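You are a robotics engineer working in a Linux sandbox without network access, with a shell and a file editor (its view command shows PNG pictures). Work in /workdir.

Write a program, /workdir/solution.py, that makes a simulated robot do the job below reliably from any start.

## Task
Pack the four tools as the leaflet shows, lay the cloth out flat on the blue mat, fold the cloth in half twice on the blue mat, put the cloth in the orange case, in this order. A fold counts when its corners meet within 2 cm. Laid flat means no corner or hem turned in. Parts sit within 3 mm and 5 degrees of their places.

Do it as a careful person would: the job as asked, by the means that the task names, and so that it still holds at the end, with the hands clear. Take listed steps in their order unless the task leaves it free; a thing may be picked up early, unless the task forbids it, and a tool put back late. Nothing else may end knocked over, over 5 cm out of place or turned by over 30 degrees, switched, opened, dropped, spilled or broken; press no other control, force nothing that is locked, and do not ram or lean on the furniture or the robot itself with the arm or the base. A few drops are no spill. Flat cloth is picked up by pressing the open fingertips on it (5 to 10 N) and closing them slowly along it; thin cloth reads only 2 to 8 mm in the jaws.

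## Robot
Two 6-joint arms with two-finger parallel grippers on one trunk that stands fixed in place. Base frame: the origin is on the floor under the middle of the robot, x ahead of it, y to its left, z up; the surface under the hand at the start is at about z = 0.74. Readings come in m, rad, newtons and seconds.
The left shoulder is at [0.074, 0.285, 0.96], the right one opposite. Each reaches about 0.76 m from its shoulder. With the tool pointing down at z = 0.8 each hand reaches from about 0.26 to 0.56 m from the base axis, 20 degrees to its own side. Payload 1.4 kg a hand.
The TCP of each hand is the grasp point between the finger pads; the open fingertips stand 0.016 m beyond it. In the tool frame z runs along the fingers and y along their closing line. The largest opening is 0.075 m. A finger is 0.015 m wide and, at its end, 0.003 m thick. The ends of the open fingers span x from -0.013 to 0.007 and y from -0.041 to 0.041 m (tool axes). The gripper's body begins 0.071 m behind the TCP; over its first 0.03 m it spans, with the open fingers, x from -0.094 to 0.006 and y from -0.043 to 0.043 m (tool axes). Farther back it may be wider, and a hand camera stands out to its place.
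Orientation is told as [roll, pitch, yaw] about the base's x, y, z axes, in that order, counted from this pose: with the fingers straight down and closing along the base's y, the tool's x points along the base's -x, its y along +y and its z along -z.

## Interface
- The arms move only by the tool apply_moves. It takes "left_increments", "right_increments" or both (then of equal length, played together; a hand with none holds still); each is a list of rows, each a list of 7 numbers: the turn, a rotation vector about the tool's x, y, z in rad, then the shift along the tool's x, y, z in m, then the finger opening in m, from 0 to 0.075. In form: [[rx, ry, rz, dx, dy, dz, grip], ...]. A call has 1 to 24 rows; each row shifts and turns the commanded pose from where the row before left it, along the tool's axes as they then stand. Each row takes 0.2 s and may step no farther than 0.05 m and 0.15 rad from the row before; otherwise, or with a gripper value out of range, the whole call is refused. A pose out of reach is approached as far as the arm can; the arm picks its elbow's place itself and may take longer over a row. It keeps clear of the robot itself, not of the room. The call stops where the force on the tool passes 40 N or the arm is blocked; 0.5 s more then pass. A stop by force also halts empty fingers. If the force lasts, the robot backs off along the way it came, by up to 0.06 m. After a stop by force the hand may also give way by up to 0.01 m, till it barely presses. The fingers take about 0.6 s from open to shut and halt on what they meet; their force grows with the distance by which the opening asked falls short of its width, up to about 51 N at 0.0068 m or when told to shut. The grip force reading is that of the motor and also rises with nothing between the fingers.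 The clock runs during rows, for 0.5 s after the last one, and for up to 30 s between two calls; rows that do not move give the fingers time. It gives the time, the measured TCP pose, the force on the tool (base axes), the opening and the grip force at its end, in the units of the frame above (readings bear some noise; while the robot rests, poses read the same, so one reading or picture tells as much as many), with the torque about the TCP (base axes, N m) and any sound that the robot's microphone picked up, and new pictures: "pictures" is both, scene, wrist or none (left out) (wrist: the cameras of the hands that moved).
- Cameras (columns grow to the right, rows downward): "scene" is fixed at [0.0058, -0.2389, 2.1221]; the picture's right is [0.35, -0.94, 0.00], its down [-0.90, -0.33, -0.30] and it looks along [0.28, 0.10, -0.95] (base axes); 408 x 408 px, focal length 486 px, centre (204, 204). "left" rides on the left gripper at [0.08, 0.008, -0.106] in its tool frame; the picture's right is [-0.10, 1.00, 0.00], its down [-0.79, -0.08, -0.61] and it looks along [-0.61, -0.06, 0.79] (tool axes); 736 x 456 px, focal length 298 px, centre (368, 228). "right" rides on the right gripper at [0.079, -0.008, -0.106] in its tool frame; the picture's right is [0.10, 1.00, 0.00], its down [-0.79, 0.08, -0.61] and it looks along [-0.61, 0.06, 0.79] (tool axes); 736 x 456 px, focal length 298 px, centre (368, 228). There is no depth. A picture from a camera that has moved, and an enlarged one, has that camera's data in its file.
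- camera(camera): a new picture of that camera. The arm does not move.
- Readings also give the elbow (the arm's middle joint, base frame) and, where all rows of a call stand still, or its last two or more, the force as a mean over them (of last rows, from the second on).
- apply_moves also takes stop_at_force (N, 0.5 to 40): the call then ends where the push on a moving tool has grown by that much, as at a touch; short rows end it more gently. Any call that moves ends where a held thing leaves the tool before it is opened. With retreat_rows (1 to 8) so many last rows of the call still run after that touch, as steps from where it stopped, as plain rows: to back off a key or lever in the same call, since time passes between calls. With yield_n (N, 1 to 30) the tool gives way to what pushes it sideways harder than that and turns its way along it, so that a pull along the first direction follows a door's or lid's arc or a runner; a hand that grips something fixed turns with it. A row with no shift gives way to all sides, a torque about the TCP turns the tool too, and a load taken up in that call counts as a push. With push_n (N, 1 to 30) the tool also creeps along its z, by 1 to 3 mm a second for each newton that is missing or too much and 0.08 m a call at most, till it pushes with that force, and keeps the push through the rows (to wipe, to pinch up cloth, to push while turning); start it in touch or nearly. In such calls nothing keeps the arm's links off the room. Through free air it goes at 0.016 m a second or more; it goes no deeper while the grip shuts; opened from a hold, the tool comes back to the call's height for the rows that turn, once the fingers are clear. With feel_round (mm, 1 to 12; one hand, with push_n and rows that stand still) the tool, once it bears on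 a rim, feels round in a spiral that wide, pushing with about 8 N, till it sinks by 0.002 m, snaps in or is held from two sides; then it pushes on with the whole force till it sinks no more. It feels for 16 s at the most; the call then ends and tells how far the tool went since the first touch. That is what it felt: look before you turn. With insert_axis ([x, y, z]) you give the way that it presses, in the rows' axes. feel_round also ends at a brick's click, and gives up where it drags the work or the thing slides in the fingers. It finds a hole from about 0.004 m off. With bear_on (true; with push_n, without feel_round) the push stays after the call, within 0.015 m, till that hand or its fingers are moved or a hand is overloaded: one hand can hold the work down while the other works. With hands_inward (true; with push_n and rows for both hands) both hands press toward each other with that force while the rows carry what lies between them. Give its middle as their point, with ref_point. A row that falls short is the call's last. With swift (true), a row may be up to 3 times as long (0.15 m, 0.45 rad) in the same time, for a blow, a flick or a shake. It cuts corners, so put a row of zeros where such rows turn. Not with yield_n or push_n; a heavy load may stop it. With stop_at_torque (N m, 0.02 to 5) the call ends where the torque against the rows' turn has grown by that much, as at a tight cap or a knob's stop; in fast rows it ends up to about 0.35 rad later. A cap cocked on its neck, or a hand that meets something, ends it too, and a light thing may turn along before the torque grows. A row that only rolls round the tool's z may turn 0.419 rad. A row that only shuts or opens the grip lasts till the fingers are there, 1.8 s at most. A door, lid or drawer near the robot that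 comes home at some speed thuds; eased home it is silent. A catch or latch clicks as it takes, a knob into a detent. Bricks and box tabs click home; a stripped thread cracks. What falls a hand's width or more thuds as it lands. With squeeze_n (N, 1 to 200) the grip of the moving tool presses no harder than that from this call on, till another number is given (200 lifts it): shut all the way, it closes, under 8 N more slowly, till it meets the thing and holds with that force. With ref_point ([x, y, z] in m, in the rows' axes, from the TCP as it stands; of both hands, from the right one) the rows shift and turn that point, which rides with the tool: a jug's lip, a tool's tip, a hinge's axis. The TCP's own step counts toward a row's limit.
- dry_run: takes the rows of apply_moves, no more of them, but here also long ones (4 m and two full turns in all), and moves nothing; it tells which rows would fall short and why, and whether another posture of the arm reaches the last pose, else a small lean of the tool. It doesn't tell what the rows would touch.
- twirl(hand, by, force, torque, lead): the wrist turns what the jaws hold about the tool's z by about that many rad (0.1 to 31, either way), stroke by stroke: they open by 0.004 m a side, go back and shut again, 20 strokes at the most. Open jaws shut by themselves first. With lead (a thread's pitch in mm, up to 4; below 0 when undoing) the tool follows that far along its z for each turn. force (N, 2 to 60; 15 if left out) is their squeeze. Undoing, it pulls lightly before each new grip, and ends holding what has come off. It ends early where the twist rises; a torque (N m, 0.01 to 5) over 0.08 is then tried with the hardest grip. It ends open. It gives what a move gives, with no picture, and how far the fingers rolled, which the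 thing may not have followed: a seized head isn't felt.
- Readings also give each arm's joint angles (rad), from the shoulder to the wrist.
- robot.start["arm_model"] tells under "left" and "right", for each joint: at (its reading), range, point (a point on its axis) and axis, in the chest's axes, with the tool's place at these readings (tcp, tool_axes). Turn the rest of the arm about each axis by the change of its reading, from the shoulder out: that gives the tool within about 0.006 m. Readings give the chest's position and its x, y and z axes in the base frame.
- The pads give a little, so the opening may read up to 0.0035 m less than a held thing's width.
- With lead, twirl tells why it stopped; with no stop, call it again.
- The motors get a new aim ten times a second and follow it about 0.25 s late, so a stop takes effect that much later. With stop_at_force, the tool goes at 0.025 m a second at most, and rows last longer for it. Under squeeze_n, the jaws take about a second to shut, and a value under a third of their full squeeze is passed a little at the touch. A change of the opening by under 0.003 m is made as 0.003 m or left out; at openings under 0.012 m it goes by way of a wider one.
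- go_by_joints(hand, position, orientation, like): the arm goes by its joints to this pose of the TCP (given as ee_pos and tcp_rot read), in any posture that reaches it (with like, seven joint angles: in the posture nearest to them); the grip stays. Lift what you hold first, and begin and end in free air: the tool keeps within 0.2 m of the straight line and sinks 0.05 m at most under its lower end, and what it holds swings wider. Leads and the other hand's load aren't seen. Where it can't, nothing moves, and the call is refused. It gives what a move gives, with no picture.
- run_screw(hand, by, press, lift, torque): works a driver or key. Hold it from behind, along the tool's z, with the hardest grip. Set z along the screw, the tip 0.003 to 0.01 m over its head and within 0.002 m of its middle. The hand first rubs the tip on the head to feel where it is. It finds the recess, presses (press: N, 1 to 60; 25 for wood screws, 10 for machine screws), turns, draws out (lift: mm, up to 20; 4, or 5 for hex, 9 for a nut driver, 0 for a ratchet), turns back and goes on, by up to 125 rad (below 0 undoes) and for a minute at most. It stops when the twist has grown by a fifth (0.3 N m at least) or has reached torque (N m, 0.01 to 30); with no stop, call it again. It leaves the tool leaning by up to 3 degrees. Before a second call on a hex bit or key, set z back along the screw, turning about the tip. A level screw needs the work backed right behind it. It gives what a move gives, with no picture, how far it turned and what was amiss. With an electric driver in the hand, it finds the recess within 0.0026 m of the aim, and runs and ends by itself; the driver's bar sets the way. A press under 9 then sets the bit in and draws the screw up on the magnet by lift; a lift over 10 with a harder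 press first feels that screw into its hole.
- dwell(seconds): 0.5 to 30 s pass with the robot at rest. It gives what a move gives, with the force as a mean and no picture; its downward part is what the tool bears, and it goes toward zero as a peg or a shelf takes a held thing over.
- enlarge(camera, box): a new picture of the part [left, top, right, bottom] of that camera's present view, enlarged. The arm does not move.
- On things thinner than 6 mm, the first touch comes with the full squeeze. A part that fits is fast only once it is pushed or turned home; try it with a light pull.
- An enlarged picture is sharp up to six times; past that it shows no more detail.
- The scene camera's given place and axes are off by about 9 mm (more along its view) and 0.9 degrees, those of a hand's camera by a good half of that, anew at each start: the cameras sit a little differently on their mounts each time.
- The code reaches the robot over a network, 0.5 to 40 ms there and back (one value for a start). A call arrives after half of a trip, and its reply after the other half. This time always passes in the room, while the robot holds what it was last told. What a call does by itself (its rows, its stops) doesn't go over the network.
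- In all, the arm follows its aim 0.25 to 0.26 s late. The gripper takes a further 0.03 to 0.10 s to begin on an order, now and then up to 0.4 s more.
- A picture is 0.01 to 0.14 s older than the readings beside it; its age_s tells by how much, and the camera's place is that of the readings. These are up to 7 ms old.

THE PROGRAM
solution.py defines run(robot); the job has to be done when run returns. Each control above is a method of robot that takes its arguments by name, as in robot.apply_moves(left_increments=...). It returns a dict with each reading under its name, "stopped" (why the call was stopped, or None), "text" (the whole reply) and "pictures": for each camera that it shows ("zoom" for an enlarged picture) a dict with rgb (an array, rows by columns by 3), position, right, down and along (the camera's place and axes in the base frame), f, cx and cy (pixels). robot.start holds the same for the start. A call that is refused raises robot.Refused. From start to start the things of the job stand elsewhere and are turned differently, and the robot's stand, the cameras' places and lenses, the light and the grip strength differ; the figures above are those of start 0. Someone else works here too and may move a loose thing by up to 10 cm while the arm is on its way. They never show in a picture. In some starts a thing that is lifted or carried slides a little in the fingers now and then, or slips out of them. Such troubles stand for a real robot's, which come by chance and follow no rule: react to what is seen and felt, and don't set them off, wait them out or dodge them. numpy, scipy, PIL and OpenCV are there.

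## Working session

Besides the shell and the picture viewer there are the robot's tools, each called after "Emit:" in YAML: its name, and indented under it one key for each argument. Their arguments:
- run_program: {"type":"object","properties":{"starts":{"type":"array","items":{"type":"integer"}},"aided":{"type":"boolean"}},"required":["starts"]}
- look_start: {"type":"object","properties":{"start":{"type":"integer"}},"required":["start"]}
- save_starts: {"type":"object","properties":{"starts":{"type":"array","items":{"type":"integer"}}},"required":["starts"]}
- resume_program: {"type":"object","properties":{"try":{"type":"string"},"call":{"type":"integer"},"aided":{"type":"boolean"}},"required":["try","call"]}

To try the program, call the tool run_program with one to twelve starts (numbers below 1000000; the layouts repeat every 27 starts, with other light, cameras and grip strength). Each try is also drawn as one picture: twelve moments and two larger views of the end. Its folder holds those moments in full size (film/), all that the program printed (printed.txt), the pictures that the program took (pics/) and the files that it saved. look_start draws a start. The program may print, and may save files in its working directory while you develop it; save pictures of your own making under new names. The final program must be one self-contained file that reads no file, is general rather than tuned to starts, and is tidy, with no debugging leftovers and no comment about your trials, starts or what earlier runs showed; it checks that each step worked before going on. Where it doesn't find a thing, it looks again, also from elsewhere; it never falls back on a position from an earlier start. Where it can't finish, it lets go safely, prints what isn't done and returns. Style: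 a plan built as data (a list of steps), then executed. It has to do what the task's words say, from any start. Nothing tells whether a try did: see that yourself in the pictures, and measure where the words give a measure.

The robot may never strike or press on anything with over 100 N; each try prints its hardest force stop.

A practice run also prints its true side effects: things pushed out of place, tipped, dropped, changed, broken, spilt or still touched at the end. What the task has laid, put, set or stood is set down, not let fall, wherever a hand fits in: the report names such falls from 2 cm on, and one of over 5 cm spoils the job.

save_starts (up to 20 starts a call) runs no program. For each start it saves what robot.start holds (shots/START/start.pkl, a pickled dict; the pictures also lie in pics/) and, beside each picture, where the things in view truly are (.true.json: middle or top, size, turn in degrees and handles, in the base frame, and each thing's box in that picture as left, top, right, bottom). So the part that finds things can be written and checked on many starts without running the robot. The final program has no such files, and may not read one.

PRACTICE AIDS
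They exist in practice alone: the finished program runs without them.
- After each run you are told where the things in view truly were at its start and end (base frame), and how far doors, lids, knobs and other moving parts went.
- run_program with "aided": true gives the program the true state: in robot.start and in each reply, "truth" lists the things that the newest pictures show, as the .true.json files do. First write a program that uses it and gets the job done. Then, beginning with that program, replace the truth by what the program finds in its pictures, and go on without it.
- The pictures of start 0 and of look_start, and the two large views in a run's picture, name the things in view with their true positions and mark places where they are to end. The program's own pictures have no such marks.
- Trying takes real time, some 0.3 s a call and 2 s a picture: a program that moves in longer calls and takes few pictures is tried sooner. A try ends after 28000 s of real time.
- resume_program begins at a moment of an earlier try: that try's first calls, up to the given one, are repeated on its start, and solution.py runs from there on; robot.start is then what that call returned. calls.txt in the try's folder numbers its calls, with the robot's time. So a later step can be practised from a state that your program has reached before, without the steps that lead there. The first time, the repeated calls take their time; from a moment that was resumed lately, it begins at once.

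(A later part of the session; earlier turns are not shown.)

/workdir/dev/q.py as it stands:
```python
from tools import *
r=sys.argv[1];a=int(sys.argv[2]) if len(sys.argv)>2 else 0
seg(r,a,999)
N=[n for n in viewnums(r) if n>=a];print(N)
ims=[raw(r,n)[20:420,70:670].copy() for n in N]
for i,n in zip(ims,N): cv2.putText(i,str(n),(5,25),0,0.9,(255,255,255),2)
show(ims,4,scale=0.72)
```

```bash
cd /workdir/dev; cat src/40_rig.py; cat src/30_arm.py
```

```text
# ------------------------------------------------------------------ motion

class Rig:
    """Moves and looks in true coordinates."""

    def __init__(self, robot):
        self.robot = robot
        self.arms = {hand: Arm(hand, robot.start) for hand in SIDE}
        self.mat = None
        self.blocks, self.jammed = {}, False
        DBG.start(self)  #dbg

    def take_in(self, reply):
        for arm in self.arms.values():
            arm.read(reply)

    def play(self, tracks, **options):
        """One call of rows that lead through tracks; tell whether all of them ran."""
        ways = {hand: [(*self.arms[hand].command, self.arms[hand].grip)] + track for hand, track in tracks.items()}
        rows = {hand + "_increments": [np.r_[log_rot(R0.T @ R), R0.T @ (p - p0), np.clip(grip, 0, OPEN)].round(7).tolist()
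                                       for (p0, R0, _), (p, R, grip) in zip(way, way[1:])] for hand, way in ways.items()}
        reply = self.robot.apply_moves(pictures="none", **rows, **options)
        self.take_in(reply)
        shortfalls = {key.split()[0]: str(note) for key, note in reply.items() if "out of reach" in key}
        notes = " ".join([reply["stopped"] or "", *shortfalls.values()])
        last = min(map(int, re.findall(r"row (\d+)", notes)), default=24)
        for hand, way in ways.items():
            arm = self.arms[hand]
            (p0, R0, _), (p, R, arm.grip) = way[:max(last, 1) + 1][-2:]
            short = re.search(r"short by ([\d.]+) m", shortfalls.get(hand, ""))
            share = min(float(short[1]) / (norm(p - p0) + 1e-9), 1) if short else 0
            arm.command = arm.reading if reply["stopped"] else (p + share * (p0 - p), R @ exp_rot(share * log_rot(R.T @ R0)))
            arm.adrift |= bool(notes.strip())
        self.jammed = "other arm" in notes
        return not notes.strip()

    def follow(self, tracks, rest=0, **options):
        """Follow lists of (reading position, reading axes, opening), one list a hand; tell whether all of it ran."""
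        tracks = {hand: track + track[-1:] * rest for hand, track in tracks.items()}
        return all(self.play({hand: track[first:first + 24] for hand, track in tracks.items()}, **options)
                   for first in range(0, len(next(iter(tracks.values()))), 24))

    def recover(self):
        """After a call that was cut short, in free air: part jammed arms, and tell the robot where its aim is taken to be."""
        if self.jammed:
            self.follow({hand: [(arm.command[0] + [0.0, 0.02 * SIDE[hand], 0.008], arm.command[1], arm.grip)]
                         for hand, arm in self.arms.items()})
        for hand, arm in self.arms.items():
            if arm.adrift:
                p, R = arm.command
                try:
                    self.take_in(self.robot.go_by_joints(hand=hand, position=p.tolist(), like=arm.angles,
                                                         orientation=Rotation.from_matrix(R @ DOWN).as_euler("xyz").tolist()))
                    arm.adrift = False
                except self.robot.Refused as refusal:
                    DBG.log("!! refused", refusal)  #dbg
                    continue

    def trace(self, stops, step=0.035, rows=1, **options):
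        """Take hands straight from stop to stop; each maps a hand to its true (position, axes, opening or None)."""
        tracks = {hand: [] for hand in stops[0]}
        last = {hand: (*self.arms[hand].command, self.arms[hand].grip) for hand in tracks}
        for stop in stops:
            ways, count = {}, rows
            for hand, (p, R, grip) in stop.items():
                before, q = last[hand], self.arms[hand].joints_for(np.asarray(p, float), R)
                if joint_room(q) < -0.02:
                    raise Trouble("a pose is out of the %s arm's reach" % hand)
                last[hand] = (*forward(hand, q)[:2], before[2] if grip is None else grip)
                shift, turn = last[hand][0] - before[0], log_rot(before[1].T @ last[hand][1])
                ways[hand] = before, shift, turn, last[hand][2] - before[2]
                count = max(count, int(np.ceil(max(norm(shift) / step, norm(turn) / 0.14))))
            for hand, ((p, R, grip), shift, turn, widening) in ways.items():
                tracks[hand] += [(p + u * shift, R @ exp_rot(u * turn), grip + u * widening)
                                 for u in np.linspace(0, 1, count + 1)[1:]]
        return self.follow(tracks, **options)

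    def go(self, hand, p, R, grip=None, **options):
        return self.trace([{hand: (p, R, grip)}], **options)

    def set_grip(self, hand, grip, rows=1, **options):
        arm = self.arms[hand]
        return self.follow({hand: [(*arm.command, width) for width in np.linspace(arm.grip, grip, rows + 1)[1:]]},
                           **options)

    def settle(self, poses, within=0.0008, tries=4):
        """Correct the commands till the hands truly rest at their poses."""
        for _ in range(tries):
            tracks = {}
            for hand, (p, R) in poses.items():
                arm = self.arms[hand]
                shift, turn = p - arm.pose[0], log_rot(R @ arm.pose[1].T)
                DBG.log("settle", hand, np.round(shift * 1000, 1), np.round(np.degrees(turn), 1))  #dbg
                if norm(shift) > within or norm(turn) > 20 * within:
                    share = min(0.9, 0.03 / (norm(shift) + 1e-9), 0.1 / (norm(turn) + 1e-9))
                    tracks[hand] = [(arm.command[0] + share * shift, exp_rot(share * turn) @ arm.command[1], arm.grip)]
            if not tracks:
                break
            self.follow(tracks)

    def look(self, hand, window=None, learn=True):
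        """A picture from a hand's camera, placed by the arm's model and, where it shows, by the mat."""
        arm = self.arms[hand]
        if window is None:
            picture = self.robot.camera(camera=hand)["pictures"][hand]
        else:
            picture = self.robot.enlarge(camera=hand, box=[int(round(b)) for b in window])["pictures"]["zoom"]
        view = View(picture, arm.gain)
        view.p, view.R, slopes = arm.camera(arm.q, arm.travel)
        other = self.arms[OTHER[hand]]
        links = [centre + box(*[(-radius, radius)] * 3) * 0.8 for centre, radius in zip(other.balls, BALL_RADII)]
        solids = arm.solids(False) + other.solids(True) + links[len(HAND_BALLS):] + [PLATFORM]
        view.blocked = grown(view.shadow(solids), view.f / 45)
        if learn and window is None and self.mat is not None:
            before = view.p, view.R  #dbg
            evidence = register(view, self.mat, slopes @ arm.spread @ slopes.T + 2 * VIEW_SPREAD)
            DBG.log("register", hand, evidence is not None, np.round((view.p - before[0]) * 1000, 1), np.round(np.degrees(log_rot(view.R @ before[1].T)), 2))  #dbg
            if evidence:
                arm.learn(view, evidence)
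        DBG.view(hand, view, picture)  #dbg
        return view

    def room(self, pose, balls, opening, blocks):
        """The least gap between an arm, in each of many postures, and some blocks."""
        p, R, count, gap = pose[0], pose[1], len(HAND_BALLS), np.ones(len(balls))
        for block in blocks:
            gaps = block.distance(balls[:, :-3]) - BALL_RADII[:-3]
            of_hand = gaps[:, :count].min(1)
            near = of_hand < 0.025 + opening / 2
            of_hand[near] = block.distance(carried(hand_points(round(opening * 1000)), p[near], R[near])).min(1)
            gap = np.min([gap, of_hand, gaps[:, count:].min(1)], 0)
        return gap

    def gaps(self, postures, opening, skip=(), commands=None):
        """For many postures of one arm or both: each arm's room, and the gap between the arms.

        The robot keeps clear of itself where it reckons its commanded postures to be, so those gaps count too.
        """
        found, balls, count = [], {}, len(HAND_BALLS)
        blocks = BODY + [block for name, block in self.blocks.items() if name not in skip]
        for hand, arm in self.arms.items():
            pose = arm.true_pose(np.reshape(postures.get(hand, arm.q), (-1, 6)))
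            reckoned = forward(hand, np.reshape((commands or postures).get(hand, arm.q), (-1, 6)))
            true, told = balls[hand] = np.array([link_balls(*pose), link_balls(*reckoned)])
            if hand in postures:
                own = np.concatenate([told[:, -6:], reckoned[2][:, :1], reckoned[2][:, :1] - 0.08 * UP], 1)
                found.append(np.min([ball_gap(told[:, :count], own, BALL_RADII[:count, None] + 0.045),
                                     carried(HAND_CORNERS, *pose[:2])[..., 2].min(1) - MAT_Z + 0.008,
                                     self.room(pose, true, opening, blocks), self.room(reckoned, told, opening, BODY)], 0))
        if not set(skip) & set(SIDE):
            found.append(ball_gap(*balls.values(), BALL_RADII[:, None] + BALL_RADII).min(0))
        return np.stack(found, -1).reshape(next(iter(postures.values())).shape[:-1] + (-1,))

    def lack(self, postures, opening, skip=(), gap=0.018, slack=0.07, commands=None):
        """How much postures lack room or reach: zero if they have plenty, one if they have none to spare."""
        reach = np.stack([joint_room(q) for q in (commands or postures).values()], -1)
        gaps = self.gaps(postures, opening, skip, commands)
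        return norm(np.maximum(1 - np.concatenate([gaps / gap, reach / slack], -1), 0))

    def posed(self, wishes, last=None, opening=0.0, **options):
        """Poses for {hand: (fingertips, attitude)} that have room, with attitudes near these and the last ones.

        Gives the poses by hand, and how much they lack room.
        """
        tips, wanted = (np.array(values, float) for values in zip(*wishes.values()))
        last = np.array([attitude((last[hand] if last else self.arms[hand].pose)[1]) for hand in wishes])
        last[:, 0] = wanted[:, 0] + wrap(last[:, 0] - wanted[:, 0])

        def poses(angles):
            axes = aim(*parts(angles))
            return {hand: (tips[k] - TIP * axes[..., k, :, 2], axes[..., k, :, :]) for k, hand in enumerate(wishes)}

        def lack(angles):
            return self.lack({hand: self.arms[hand].joints_for(*pose) for hand, pose in poses(angles).items()},
                             opening, **options)

        def cost(angles):
            return ((angles - wanted) ** 2 + 0.5 * (angles - last) ** 2).sum((1, 2)) + 6 * lack(angles) ** 2

        best = minimise(cost, np.linspace(wanted, last, 4), 0.3)
        return poses(best), lack(best)

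    def carry(self, stops, grip=None, skip=(), **options):
        """Take hands through stops of {hand: (fingertips, attitude)}, leaning and turning them where room needs it."""
        goals, poses = [], None
        for stop in stops:
            poses, lack = self.posed(stop, poses, max(grip or 0, *(self.arms[hand].grip for hand in stop)), skip=skip)
            if lack > 0.7: DBG.log("tight", round(lack, 2), {h: (np.round(g[0], 3).tolist(), np.round(np.degrees(attitude(g[1]))).tolist(), round(joint_room(self.arms[h].joints_for(*g)), 2)) for h, g in poses.items()}, np.round(self.gaps({h: self.arms[h].joints_for(*g) for h, g in poses.items()}, 0), 3))  #dbg
            if lack > 1.5:
                raise Trouble("the arms have no room for a move")
            goals.append({hand: (*pose, grip) for hand, pose in poses.items()})
        for _ in range(3):
            if self.trace(goals, **options):
                return
            self.recover()
            away = [sum(norm(p - self.arms[hand].pose[0]) for hand, (p, _, _) in goal.items()) for goal in goals]
            goals = goals[min(int(np.argmin(away)) + 1, len(goals) - 1):]
        raise Trouble("the arms were stopped on their way")

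    def shift(self, hands, *steps, **options):
        """Move fingertips to offsets from where they are, keeping the hands' attitudes where there is room."""
        now = {hand: (self.arms[hand].tip, attitude(self.arms[hand].pose[1])) for hand in hands}
        self.carry([{hand: (tip + step, angles) for hand, (tip, angles) in now.items()} for step in steps], **options)

    def viewpoint(self, hand, points, distances, upright=1.0, away_from=(), lowest=0.84, count=4000):
        """A tool pose from which the hand's camera sees points well, from other directions than the given eyes."""
        arm = self.arms[hand]
        points = np.asarray(points, float)
        middle = points.mean(0)
        lens_p, lens_R = arm.lens()
        draw = np.random.default_rng(len(away_from)).uniform
        heading = bearing(middle - shoulder(hand)) + draw(-1.0, 1.0, count)
        angles = np.c_[heading, -draw(-0.5, 1.2, count), draw(-1.3, 1.3, count) * draw(0, 1, count)]
        axes = Rotation.from_euler("ZYZ", angles).as_matrix() @ DOWN
        camera = View({"rgb": np.zeros((456, 736, 3)), "f": 297.6, "cx": 368, "cy": 228, "position": lens_p,
                       **dict(zip(("right", "down", "along"), lens_R.T))}, 1.0)
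        camera.blocked = grown(camera.shadow(finger_solids(arm.grip) + HAND_BODY), 12)
        spot = lens_p + unit(camera.sight(draw((200, 30), (536, 260), (count, 2))) @ lens_R.T) * draw(
            *distances, (count, 1))
        tcp = middle - np.einsum("nij,nj->ni", axes, spot)
        eyes = tcp + axes @ lens_p
        pixels = camera.pixels(np.einsum("nji,nmj->nmi", axes, points - tcp[:, None]))
        seen = camera.free(pixels) & ((pixels > 12) & (pixels < camera.size - 12)).all(-1)
        rays = unit(points - eyes[:, None])
        ledge = (PLATFORM[-1, 2] - eyes[:, None, 2]) / np.minimum(rays[..., 2], -1e-3)
        seen &= (eyes[:, None, 0] + ledge * rays[..., 0] > PLATFORM[-1, 0] + 0.01) | (points[:, 2] > PLATFORM[-1, 2])
        for centre, radius in zip(self.arms[OTHER[hand]].balls, BALL_RADII):
            depth = np.einsum("nmi,ni->nm", rays, centre - eyes)
            seen &= (norm(centre - eyes)[:, None] ** 2 - depth ** 2 > radius ** 2) | (depth < 0)
        score = (4 * seen.mean(1) + 2 * upright * -rays[..., 2].mean(1) - 0.5 * norm(eyes - middle) / distances[1]
                 - 0.3 * norm(tcp - arm.pose[0]) - 0.1 * np.abs(angles[:, 2]))
        for eye in away_from:
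            score += 2 * np.minimum(norm(unit(eyes - middle) - unit(eye - middle)), 0.5)
        postures = arm.joints_for(tcp, axes)
        order = [i for i in np.argsort(-score) if tcp[i, 2] > lowest and joint_room(postures[i]) > 0.05]
        for first in range(0, len(order), 100):
            some = np.array(order[first:first + 100])
            for i in some[self.gaps({hand: postures[some]}, arm.grip).min(1) > 0.03]:
                DBG.log("viewpoint", hand, np.round(tcp[i], 2), np.round(angles[i], 2), seen[i].mean())  #dbg
                return tcp[i], axes[i]
        raise Trouble("no place to look from")

    def route(self, goals, opening):
        """Postures, by step and hand, that lead through free air to the goals' poses; None if no way is found."""
        arms = [self.arms[hand] for hand in goals]
        start = np.array([inverse(arm.hand, *arm.command) for arm in arms])
        end = np.array([arm.joints_for(np.asarray(p, float), R) for arm, (p, R, _) in zip(arms, goals.values())])

        def way(detours, count):
            bends = np.maximum(1 - 3 * np.abs(np.linspace(0, 1, count)[:, None] - [1 / 3, 2 / 3]), 0)
            return np.linspace(start, end, count) + np.einsum("ck,...khj->...chj", bends, detours)

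        def spare(postures):
            """How far each step is from having too little room, which may be less near a tight start or end."""
            by_hand = dict(zip(goals, np.moveaxis(postures, -2, 0)))
            heights = [self.arms[hand].true_pose(q)[0][..., 2:] - MAT_Z - 0.035 for hand, q in by_hand.items()]
            gaps = np.concatenate([self.gaps(by_hand, opening), joint_room(postures) / 2, *heights], -1)
            run = 0.04 * np.cumsum(np.abs(np.diff(postures, axis=-3, prepend=postures[..., :1, :, :])).max((-1, -2)), -1)
            need = np.minimum(gaps[..., :1, :] + run[..., None], gaps[..., -1:, :] + (run[..., -1:] - run)[..., None])
            return (gaps - np.minimum(need, 0.025) + 0.004).min(-1), gaps.min(-1)

        def cost(detours):
            postures = way(detours, 22)
            length = norm(np.diff(postures, axis=1) * [1.5, 1.5, 1.5, 1, 1, 0.7]).max(-1).sum(-1)
            return length + 60 * np.maximum(-spare(postures)[0], 0).sum(-1)

        best = np.zeros((2,) + start.shape)
        if spare(way(best, 40))[0].min() < 0:
            lifts = np.array([[inverse(arm.hand, forward(arm.hand, q)[0] + 0.03 * UP, forward(arm.hand, q)[1]) - q
                               for arm, q in zip(arms, postures)] for postures in (start, end)]).clip(-0.2, 0.2)
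            waits = np.array([start - end, end - start]) / 3
            seeds = [high * lifts + waits * np.reshape(wait, (2, 1, 1)) for high in (0, 1.5, 3, 5)
                     for wait in itertools.product((0, 1), repeat=2)]
            for spread in (0.15, 0.5):
                best = minimise(cost, seeds + [best], spread, rounds=4, count=40)
                if spare(way(best, 40))[0].min() > -0.006:
                    break
        postures = way(best, 121)
        margin, gaps = spare(postures)
        DBG.log("travel", list(goals), round(np.abs(best).max(), 2), round(margin.min(), 3), round(gaps.min(), 3))  #dbg
        return postures if margin.min() > -0.012 and gaps.min() > min(0.003, gaps[[0, -1]].min() - 0.006) else None

    def travel(self, goals, rest=0, parking=False):
        """Take hands through free air to their true (position, axes, opening or None), keeping clear of things."""
        grips = {hand: self.arms[hand].grip if grip is None else grip for hand, (_, _, grip) in goals.items()}
        for attempt in range(3):
            self.recover()
            postures = self.route(goals, max(*grips.values(), *(self.arms[hand].grip for hand in goals)))
            if postures is None:
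                idle = [hand for hand in SIDE if not self.arms[hand].holding and (len(goals) == 2 or hand not in goals)]
                if attempt >= len(idle) or parking:
                    break
                self.park(idle[attempt])
                continue
            poses = [forward(hand, postures[:, k])[:2] for k, hand in enumerate(goals)]
            picked = [0]
            for i in range(1, len(postures)):
                if i + 1 == len(postures) or any(
                        norm(p[i + 1] - p[picked[-1]]) > 0.046 or norm(log_rot(R[picked[-1]].T @ R[i + 1])) > 0.145
                        for p, R in poses):
                    picked.append(i)
            if self.follow({hand: [(p[i], R[i], grips[hand]) for i in picked[1:]] for hand, (p, R) in zip(goals, poses)},
                           rest=rest):
                return
        raise Trouble("no clear way for the %s arm" % " and ".join(goals))

    def park(self, hand):
        self.travel({hand: (np.array([0.3, 0.42 * SIDE[hand], 1.0]), aim(0.3 * SIDE[hand], 0.3), None)}, parking=True)

    def survey(self, hand, points, distances, **options):
        self.travel({hand: (*self.viewpoint(hand, points, distances, **options), None)}, rest=1)
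        return self.look(hand)


# ------------------------------------------------------------- calibration

OFFSET, SAG, BASE_SHIFT, BASE_TURN, MOUNT_SHIFT, MOUNT_TURN = (
    slice(0, 6), slice(6, 12), slice(12, 15), slice(15, 18), slice(18, 21), slice(21, 24))
MODEL_MEAN = np.r_[np.zeros(6), np.radians([0, 0.05, 0.1, 0.22, 0.3, 0]), 0, 0, 0, 0, -0.017, 0, np.zeros(6)]
MODEL_SPREAD = np.r_[np.radians([1, 1, 1, 2.5, 2.5, 3]), np.radians([0.01, 0.05, 0.15, 0.2, 0.4, 0.05]),
                     0.025, 0.025, 0.008, 0.006, 0.006, 0.04, [0.006] * 3, [0.008] * 3]
VIEW_SPREAD = np.diag(np.r_[[0.0006] * 3, [0.002] * 3] ** 2)
STIFFNESS = np.array([80, 80, 80, 12, 12, 12.0])
PLAY_BY_TRAVEL = np.radians([-0.12, 0, 0, 0, -0.04, -0.05])
PLAY_BY_WEIGHT = np.radians([0, 0, 0, 0.12, 0.09, 0.1])


class Arm:
    """One arm: its readings, its command, and a model of where its hand and camera truly are."""

    def __init__(self, hand, start):
        self.hand = hand
        self.model = MODEL_MEAN.copy()
        self.spread = np.diag(MODEL_SPREAD ** 2)
        self.sightings = []
        self.tip_sights = None
        self.travel = np.zeros(6)
        self.q = None
        self.read(start)
        self.command, self.adrift = self.reading, False
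        self.grip = min(self.opening, OPEN)
        camera = View(start["pictures"][hand])
        self.gain = camera.gain
        p, R = self.reading
        self.mount = R.T @ (camera.p - p), R.T @ camera.R

    def read(self, reply):
        hand = self.hand
        self.reading = (np.array(reply[hand + "_ee_pos"], float),
                        Rotation.from_euler("xyz", reply[hand + "_tcp_rot"]).as_matrix() @ DOWN)
        self.angles = [float(angle) for angle in reply[hand + "_joint angles"]]
        q = inverse(hand, *self.reading)
        if joint_room(q) < -0.05:
            q = np.delete(self.angles, 2)
        if self.q is not None:
            self.travel = np.clip(self.travel + (q - self.q) / 0.003, -1, 1)
        self.q = q
        self.opening = reply[hand + "_opening"]
        self.force = np.array(reply.get(hand + "_mean force", reply[hand + "_contact_force"]), float)

    def slack(self, q, travel):
        torque = gravity_torque(self.hand, q)
        return (self.model[OFFSET] + self.model[SAG] * torque + PLAY_BY_TRAVEL * travel
                + PLAY_BY_WEIGHT * np.tanh(torque / 0.05))

    def true_pose(self, q, travel=0):
        p, R, points, axes = forward(self.hand, q + self.slack(q, travel))
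        turn, base = exp_rot(self.model[BASE_TURN]), shoulder(self.hand)
        shift = base + self.model[BASE_SHIFT] - turn @ base
        return p @ turn.T + shift, turn @ R, points @ turn.T + shift, axes @ turn.T

    @property
    def pose(self):
        return self.true_pose(self.q, self.travel)[:2]

    def joints_for(self, p, R):
        """The joint readings at which the hand truly has a pose."""
        turn, base = exp_rot(self.model[BASE_TURN]), shoulder(self.hand)
        q = inverse(self.hand, base + (p - base - self.model[BASE_SHIFT]) @ turn, turn.T @ R)
        return q - self.slack(q - self.model[OFFSET], 0)

    def strained(self, q, force):
        """The posture to command so that the soft arm, held up in the posture q, pushes with its fingertips."""
        p, R, points, axes = forward(self.hand, q)
        return q + np.cross(axes, (p + TIP * R[..., 2])[..., None, :] - points) @ force / STIFFNESS

    def pressing(self, p, R, newtons, sideways=(0.0, 0.0)):
        return self.true_pose(self.strained(self.joints_for(p, R), at(sideways, -newtons)))[:2]

    @property
    def holding(self):
        return self.grip == 0 and self.opening > 0.0006

    @property
    def tip(self):
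        p, R = self.pose
        return p + TIP * R[:, 2]

    @property
    def balls(self):
        return link_balls(*self.true_pose(self.q))

    def solids(self, with_camera):
        p, R = self.pose
        return [s @ R.T + p for s in finger_solids(self.opening) + HAND_BODY + HAND_CAMERA * with_camera]

    def lens(self):
        """The camera's place and axes in the tool frame."""
        return self.mount[0] + self.model[MOUNT_SHIFT], exp_rot(self.model[MOUNT_TURN]) @ self.mount[1]

    def camera(self, q, travel):
        """The camera's true pose and the slopes of that pose by the model's values."""
        p, R, points, axes = self.true_pose(q, travel)
        lens_p, lens_R = self.lens()
        eye = p + R @ lens_p
        slopes = np.zeros((6, len(self.model)))
        slopes[:, OFFSET] = np.hstack([np.cross(axes, eye - points), axes]).T
        slopes[:, SAG] = slopes[:, OFFSET] * gravity_torque(self.hand, q)
        slopes[:3, BASE_SHIFT] = np.eye(3)
        slopes[:, BASE_TURN] = np.hstack([np.cross(np.eye(3), eye - points[0]), np.eye(3)]).T
        slopes[:3, MOUNT_SHIFT] = slopes[3:, MOUNT_TURN] = R
        return eye, R @ lens_R, slopes

    def learn(self, view, evidence):
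        """Take in a view that was registered on the mat."""
        information, gradient = evidence
        soften = np.linalg.inv(np.eye(6) + information @ VIEW_SPREAD)
        self.sightings.append((self.q, self.travel, view.p, view.R, soften @ information, soften @ gradient))
        self.refit()

    def refit(self):
        for _ in range(3):
            normal = np.diag(MODEL_SPREAD ** -2.0)
            pull = normal @ (self.model - MODEL_MEAN)
            for q, travel, seen_p, seen_R, information, gradient in self.sightings:
                p, R, slopes = self.camera(q, travel)
                gap = np.r_[p - seen_p, log_rot(R @ seen_R.T)]
                normal += slopes.T @ information @ slopes
                pull += slopes.T @ (information @ gap + gradient)
            self.spread = np.linalg.inv(normal)
            self.model = self.model - self.spread @ pull
```

```bash
cd /workdir/dev; sed -n 1,155p src/70_cloth.py
```

```text
# ------------------------------------------------------- handling the cloth

HEM = 0.008
PINCH_TRIES = ((0.040, 8.5), (0.048, 10.0), (0.058, 10.0))


class Pinch:
    """A place to take the cloth, closing along a line give or take play.

    From a side, the outer finger stands just inside spot and does all the closing; else spot is their middle.
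    The fingers may stand up to leeway from there so as to be wholly on the cloth.
    """

    def __init__(self, hand, spot, closing, wide_side=(0, 0), from_side=False, play=0.5, leeway=0.012, tilt=0.0):
        self.hand, self.spot, self.closing, self.wide_side = hand, spot, closing, np.asarray(wide_side)
        self.from_side, self.play, self.leeway, self.tilt = from_side, play, leeway, tilt

    def middle(self, width):
        return self.spot + self.from_side * self.closing * (width / 2 + HEM)

    def pose(self, middle, heading, tilt):
        R = aim(heading, tilt)
        return at(np.broadcast_to(middle, R.shape[:-2] + (2,)), MAT_Z + 0.0075 * np.abs(np.sin(tilt))) - TIP * R[..., 2], R

    def draw(self, R, width):
        """The hand's shift while it closes, which leaves the inner finger and the cloth under it at rest."""
        return self.from_side * np.sign(R[..., :2, 1] @ self.closing)[..., None] * R[..., 1] * width / 2

    def awkwardness(self, heading, tilt):
        turn = wrap(heading - bearing(left_of(self.closing)), np.pi)
        return (0.4 * (turn / self.play) ** 2 + (tilt - self.tilt) ** 2
                + 0.5 * (norm(self.wide_side) - along(heading) @ self.wide_side))


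def plan_pinches(rig, sheet, pinches, width=PINCH_TRIES[0][0], stroke=(0.0, 0.0), force=10.0):
    """Poses by hand for one pinch or for two at once, and how awkward they are; None if there are none."""
    middles = [pinch.middle(width) for pinch in pinches]

    def poses(angles):
        return {pinch.hand: pinch.pose(middles[k], *parts(angles[..., k, :])) for k, pinch in enumerate(pinches)}

    def lack(angles):
        postures, commands = {}, {}
        for pinch, (p, R) in zip(pinches, poses(angles).values()):
            arm = rig.arms[pinch.hand]
            q = arm.joints_for(np.array([p + 0.035 * UP, p, p + pinch.draw(R, width) + at(stroke, 0.0)]), R)
            postures[pinch.hand], commands[pinch.hand] = q, np.concatenate([q[:1], arm.strained(q[1:], -force * UP)])
        return rig.lack(postures, width, gap=0.014, slack=0.05, commands=commands).max(0)

    def cost(angles):
        return 6 * lack(angles) ** 2 + sum(pinch.awkwardness(*parts(angles[..., k, :])) for k, pinch in enumerate(pinches))

    choices = [[(bearing(pinch.closing) + side * np.pi / 2, tilt) for side in (-1, 1) for tilt in (-0.45, -0.2, 0, 0.2, 0.45)]
               for pinch in pinches]
    best = minimise(cost, list(itertools.product(*choices)), [[pinch.play, 0.2] for pinch in pinches], count=60)
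    for k, pinch in enumerate(pinches):
        tips = middles[k] + np.outer([-0.5, 0.5], left_of(along(best[k, 0]))) * (width + 0.003)
        middles[k] = middles[k] + sheet.footing(tips, along(best[k, 0]), pinch.leeway)
    if lack(best) > 0.6:
        best = minimise(cost, [best], 0.08, rounds=3, count=60)
    DBG.log("plan", np.round(np.degrees(best)).tolist(), round(lack(best), 2), round(cost(best), 2))  #dbg
    return (poses(best), cost(best)) if lack(best) < 0.8 and cost(best) < 7 else None


def press_down(rig, poses, newtons, exactly=False):
    """From just above, set the fingertips down at poses and press; exactly, by a trial touch that shows how far they miss."""
    def touch(force):
        rig.trace([{hand: (p - misses[hand] + height * UP, R, None) for hand, (p, R) in poses.items()} for height in (0.014, 0.004)]
                  + [{hand: (*rig.arms[hand].pressing(p - misses[hand], R, push), None) for hand, (p, R) in poses.items()}
                     for push in sorted({min(force, 4.0), force})], step=0.02, rest=1)
        DBG.log("pressed", force, {h: np.round((rig.arms[h].pose[0] - poses[h][0]) * 1000).tolist() for h in poses})  #dbg

    misses = dict.fromkeys(poses, np.zeros(3))
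    for _ in range(2 * exactly):
        touch(3.0)
        errors = {hand: at(rig.arms[hand].pose[0] - p, 0.0) for hand, (p, R) in poses.items()}
        if max(map(norm, errors.values())) < 0.002:
            rig.trace([{hand: (*rig.arms[hand].pressing(p - misses[hand], R, newtons), None) for hand, (p, R) in poses.items()}],
                      step=0.02, rest=1)
            DBG.log("pressed", newtons, {h: np.round((rig.arms[h].pose[0] - poses[h][0]) * 1000).tolist() for h in poses})  #dbg
            return
        misses = {hand: misses[hand] + np.clip(errors[hand], -0.01, 0.01) for hand in poses}
    touch(newtons)


def close_on_cloth(rig, poses, draws, width, force):
    """Shut the pressing fingers; if the robot stops, press again before going on."""
    def pressing(shares, grip):
        return {hand: (*rig.arms[hand].pressing(p + shares[hand] * draws[hand], R, force, 100 * draws[hand]), grip)
                for hand, (p, R) in poses.items()}

    poses = {hand: (at(rig.arms[hand].pose[0], p[2]), R) for hand, (p, R) in poses.items()}
    for _ in range(3):
        rows = 1 + int(max(rig.arms[hand].grip for hand in poses) / 0.0065) * any(draw.any() for draw in draws.values())
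        if rig.trace([pressing(dict.fromkeys(poses, 1.0), 0.0)], rows=rows, rest=2):
            break
        rig.trace([pressing({hand: 1 - rig.arms[hand].grip / width for hand in poses}, None)], rows=2)
    DBG.log("shut", {h: (rig.arms[h].opening, np.round((rig.arms[h].pose[0] - poses[h][0] - draws[h]) * 1000).tolist()) for h in poses})  #dbg


def take_cloth(rig, sheet, pinches, tries=PINCH_TRIES, exactly=False):
    """Pinch the cloth and lift it a little."""
    for width, force in tries:
        plan = plan_pinches(rig, sheet, pinches, width, force=force)
        if plan is None:
            break
        poses = plan[0]
        rig.travel({hand: (p + 0.035 * UP, R, width) for hand, (p, R) in poses.items()})
        for hand, (p, R) in poses.items():
            if sheet.differs(rig.look(hand, learn=False), p[:2]):
                raise Trouble("the cloth has been moved")
        press_down(rig, poses, force, exactly)
        close_on_cloth(rig, poses, {pinch.hand: pinch.draw(poses[pinch.hand][1], width) for pinch in pinches}, width, force)
        rig.shift(poses, 0.025 * UP, step=0.02, rest=1)
        DBG.log("PINCH", width, {h: (rig.arms[h].opening, np.round(np.degrees(attitude(R)[:2])).tolist(), np.round(p[:2], 3).tolist()) for h, (p, R) in poses.items()})  #dbg
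        pinches = [pinch for pinch in pinches if not rig.arms[pinch.hand].holding]
        if not pinches:
            return
    raise Trouble("the cloth could not be pinched")


def carry_cloth(rig, stops, **options):
    """Take the cloth through stops of {hand: (fingertips, heading)}."""
    rig.carry([{hand: (tip, (heading, 0, 0)) for hand, (tip, heading) in stop.items()} for stop in stops], **options)
    if not all(rig.arms[hand].holding for hand in stops[0]):
        raise Trouble("the cloth slipped out of the fingers")


def lay_out(rig, depth, end, way, across, slack=None, floor=0.024):
    """Let the cloth hang to a depth between the hands, and draw it out along way till their middle is at end.

    The left hand ends to the across side. Unless a slack is given, the cloth is pulled till it is taut.
    """
    def hands_line():
        return (rig.arms["left"].tip - rig.arms["right"].tip)[:2]

    def stop(point, span, share=1.0):
        half = at(along(bearing(line) + share * turn) * span / 2, 0.0)
        return {hand: (point + SIDE[hand] * half, headings[hand] + share * turn) for hand in SIDE}

    middle, line = (rig.arms["left"].tip + rig.arms["right"].tip) / 2, hands_line()
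    turn = wrap(bearing(across) - bearing(line))
    headings = {hand: attitude(arm.pose[1])[0] for hand, arm in rig.arms.items()}
    span = norm(line) - (slack or 0.0)
    start = end - way * (depth + 0.06)
    start[0] = np.clip(start[0], 0.235 + abs(across[0]) * span / 2, rig.mat[0] + 0.21 - abs(across[0]) * span / 2)
    top = MAT_Z + depth + 0.045
    carry_cloth(rig, [stop(at(middle[:2] + (start - middle[:2]) * u ** 2, middle[2] + (top - middle[2]) * np.sin(u * np.pi / 2)),
                           span, min(1.0, 1.3 * u)) for u in np.linspace(0.15, 1, 6)], rest=2)
    for _ in range(4 * (slack is None)):
        span = norm(hands_line()) + 0.055
        carry_cloth(rig, [stop(at(start, top), span)], step=0.012, rest=1)
        DBG.log("stretch", round(span, 3), round(norm(hands_line()), 3))  #dbg
        if span - norm(hands_line()) > 0.024 or span > 1.4 * CLOTH:
            span = norm(hands_line()) + 0.016
```

```bash
cd /workdir/dev; python q.py 037_start11 110 2>&1 | cut -c1-220 | grep -v "^.*register\|travel" | tail -60
```

```text
--- 037_start11
113 plan [[-270.0 .0] [-87.0 .0]] .0 .0
117 pressed 3.0 {right: [-3.0 1.0 1.0] left: [-1.0 1.0 1.0]}
118 pressed 3.0 {right: [-.0 .0 1.0] left: [-.0 -1.0 1.0]}
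119 pressed 18.0 {right: [-2.0 .0 -1.0] left: [-1.0 -1.0 -1.0]}
120 shut {right: (.0023 [-.0 -1.0 -1.0]) left: (.0019 [-1.0 1.0 -1.0])}
121 PINCH .044 {right: (.0021 [90.0 .0] [.384 -.062]) left: (.0019 [-87.0 .0] [.384 .215])}
121 cloth pinched [[510 232 743] [253 227 751] [243 -82 749] [518 -78 743]] .88 .778
124 cloth hung [[228 46 795] [217 30 797] [477 -126 782] [482 -115 782]] .1 .942
125 cloth laid [[228 93 748] [229 98 757] [478 -85 752] [482 -83 743]] .49 .77
127 cloth released [[228 93 748] [229 97 757] [479 -84 753] [482 -83 743]] .52 .757
130 sides [149 317 155 304] [ 6 2 -5 -3] [ 1 1 13 8] .521 [.392 .067]
131 checkpoint 131
131 plan [[56.0 34.0] [-126.0 16.0]] .15 .27
134 pressed 5.0 {right: [-1.0 -2.0 .0]}
137 bared .0117 .0094
137 cloth bared [[228 93 748] [233 94 757] [478 -82 753] [482 -83 743]] .51 .757
138 pressed 5.0 {right: [-4.0 -6.0 1.0]}
141 bared .0107 .0211
141 cloth bared [[228 94 748] [234 91 755] [478 -81 754] [482 -83 743]] .51 .756
142 pressed 3.0 {right: [-5.0 -3.0 .0] left: [-.0 3.0 1.0]}
143 pressed 3.0 {right: [1.0 1.0 1.0] left: [.0 -1.0 1.0]}
144 pressed 18.0 {right: [-1.0 -2.0 -3.0] left: [-.0 -1.0 -2.0]}
147 shut {right: (.0017 [.0 -1.0 -3.0]) left: (.008 [-2.0 2.0 -2.0])}
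150 cloth pinched [[234 92 752] [247 83 754] [465 -65 754] [487 -68 743]] .46 .776
153 checkpoint 153
154 cloth hung [[290 102 750] [220 31 789] [245 6 783] [345 99 743]] .13 .938
155 cloth laid [[296 111 761] [293 5 755] [279 -13 743] [345 97 743]] .29 .776
158 checkpoint 158
160 cloth released [[294 111 759] [293 5 754] [279 -13 743] [345 97 744]] .31 .776
163 sides [155 145 151 196] [-3 2 2 -2] [ 5 7 13 30] .308 [.377 .05 ]
164 checkpoint 164
[112, 113, 115, 116, 122, 123, 129, 130, 133, 137, 141, 145, 146, 148, 149, 151, 152, 156, 157, 162, 163]
```

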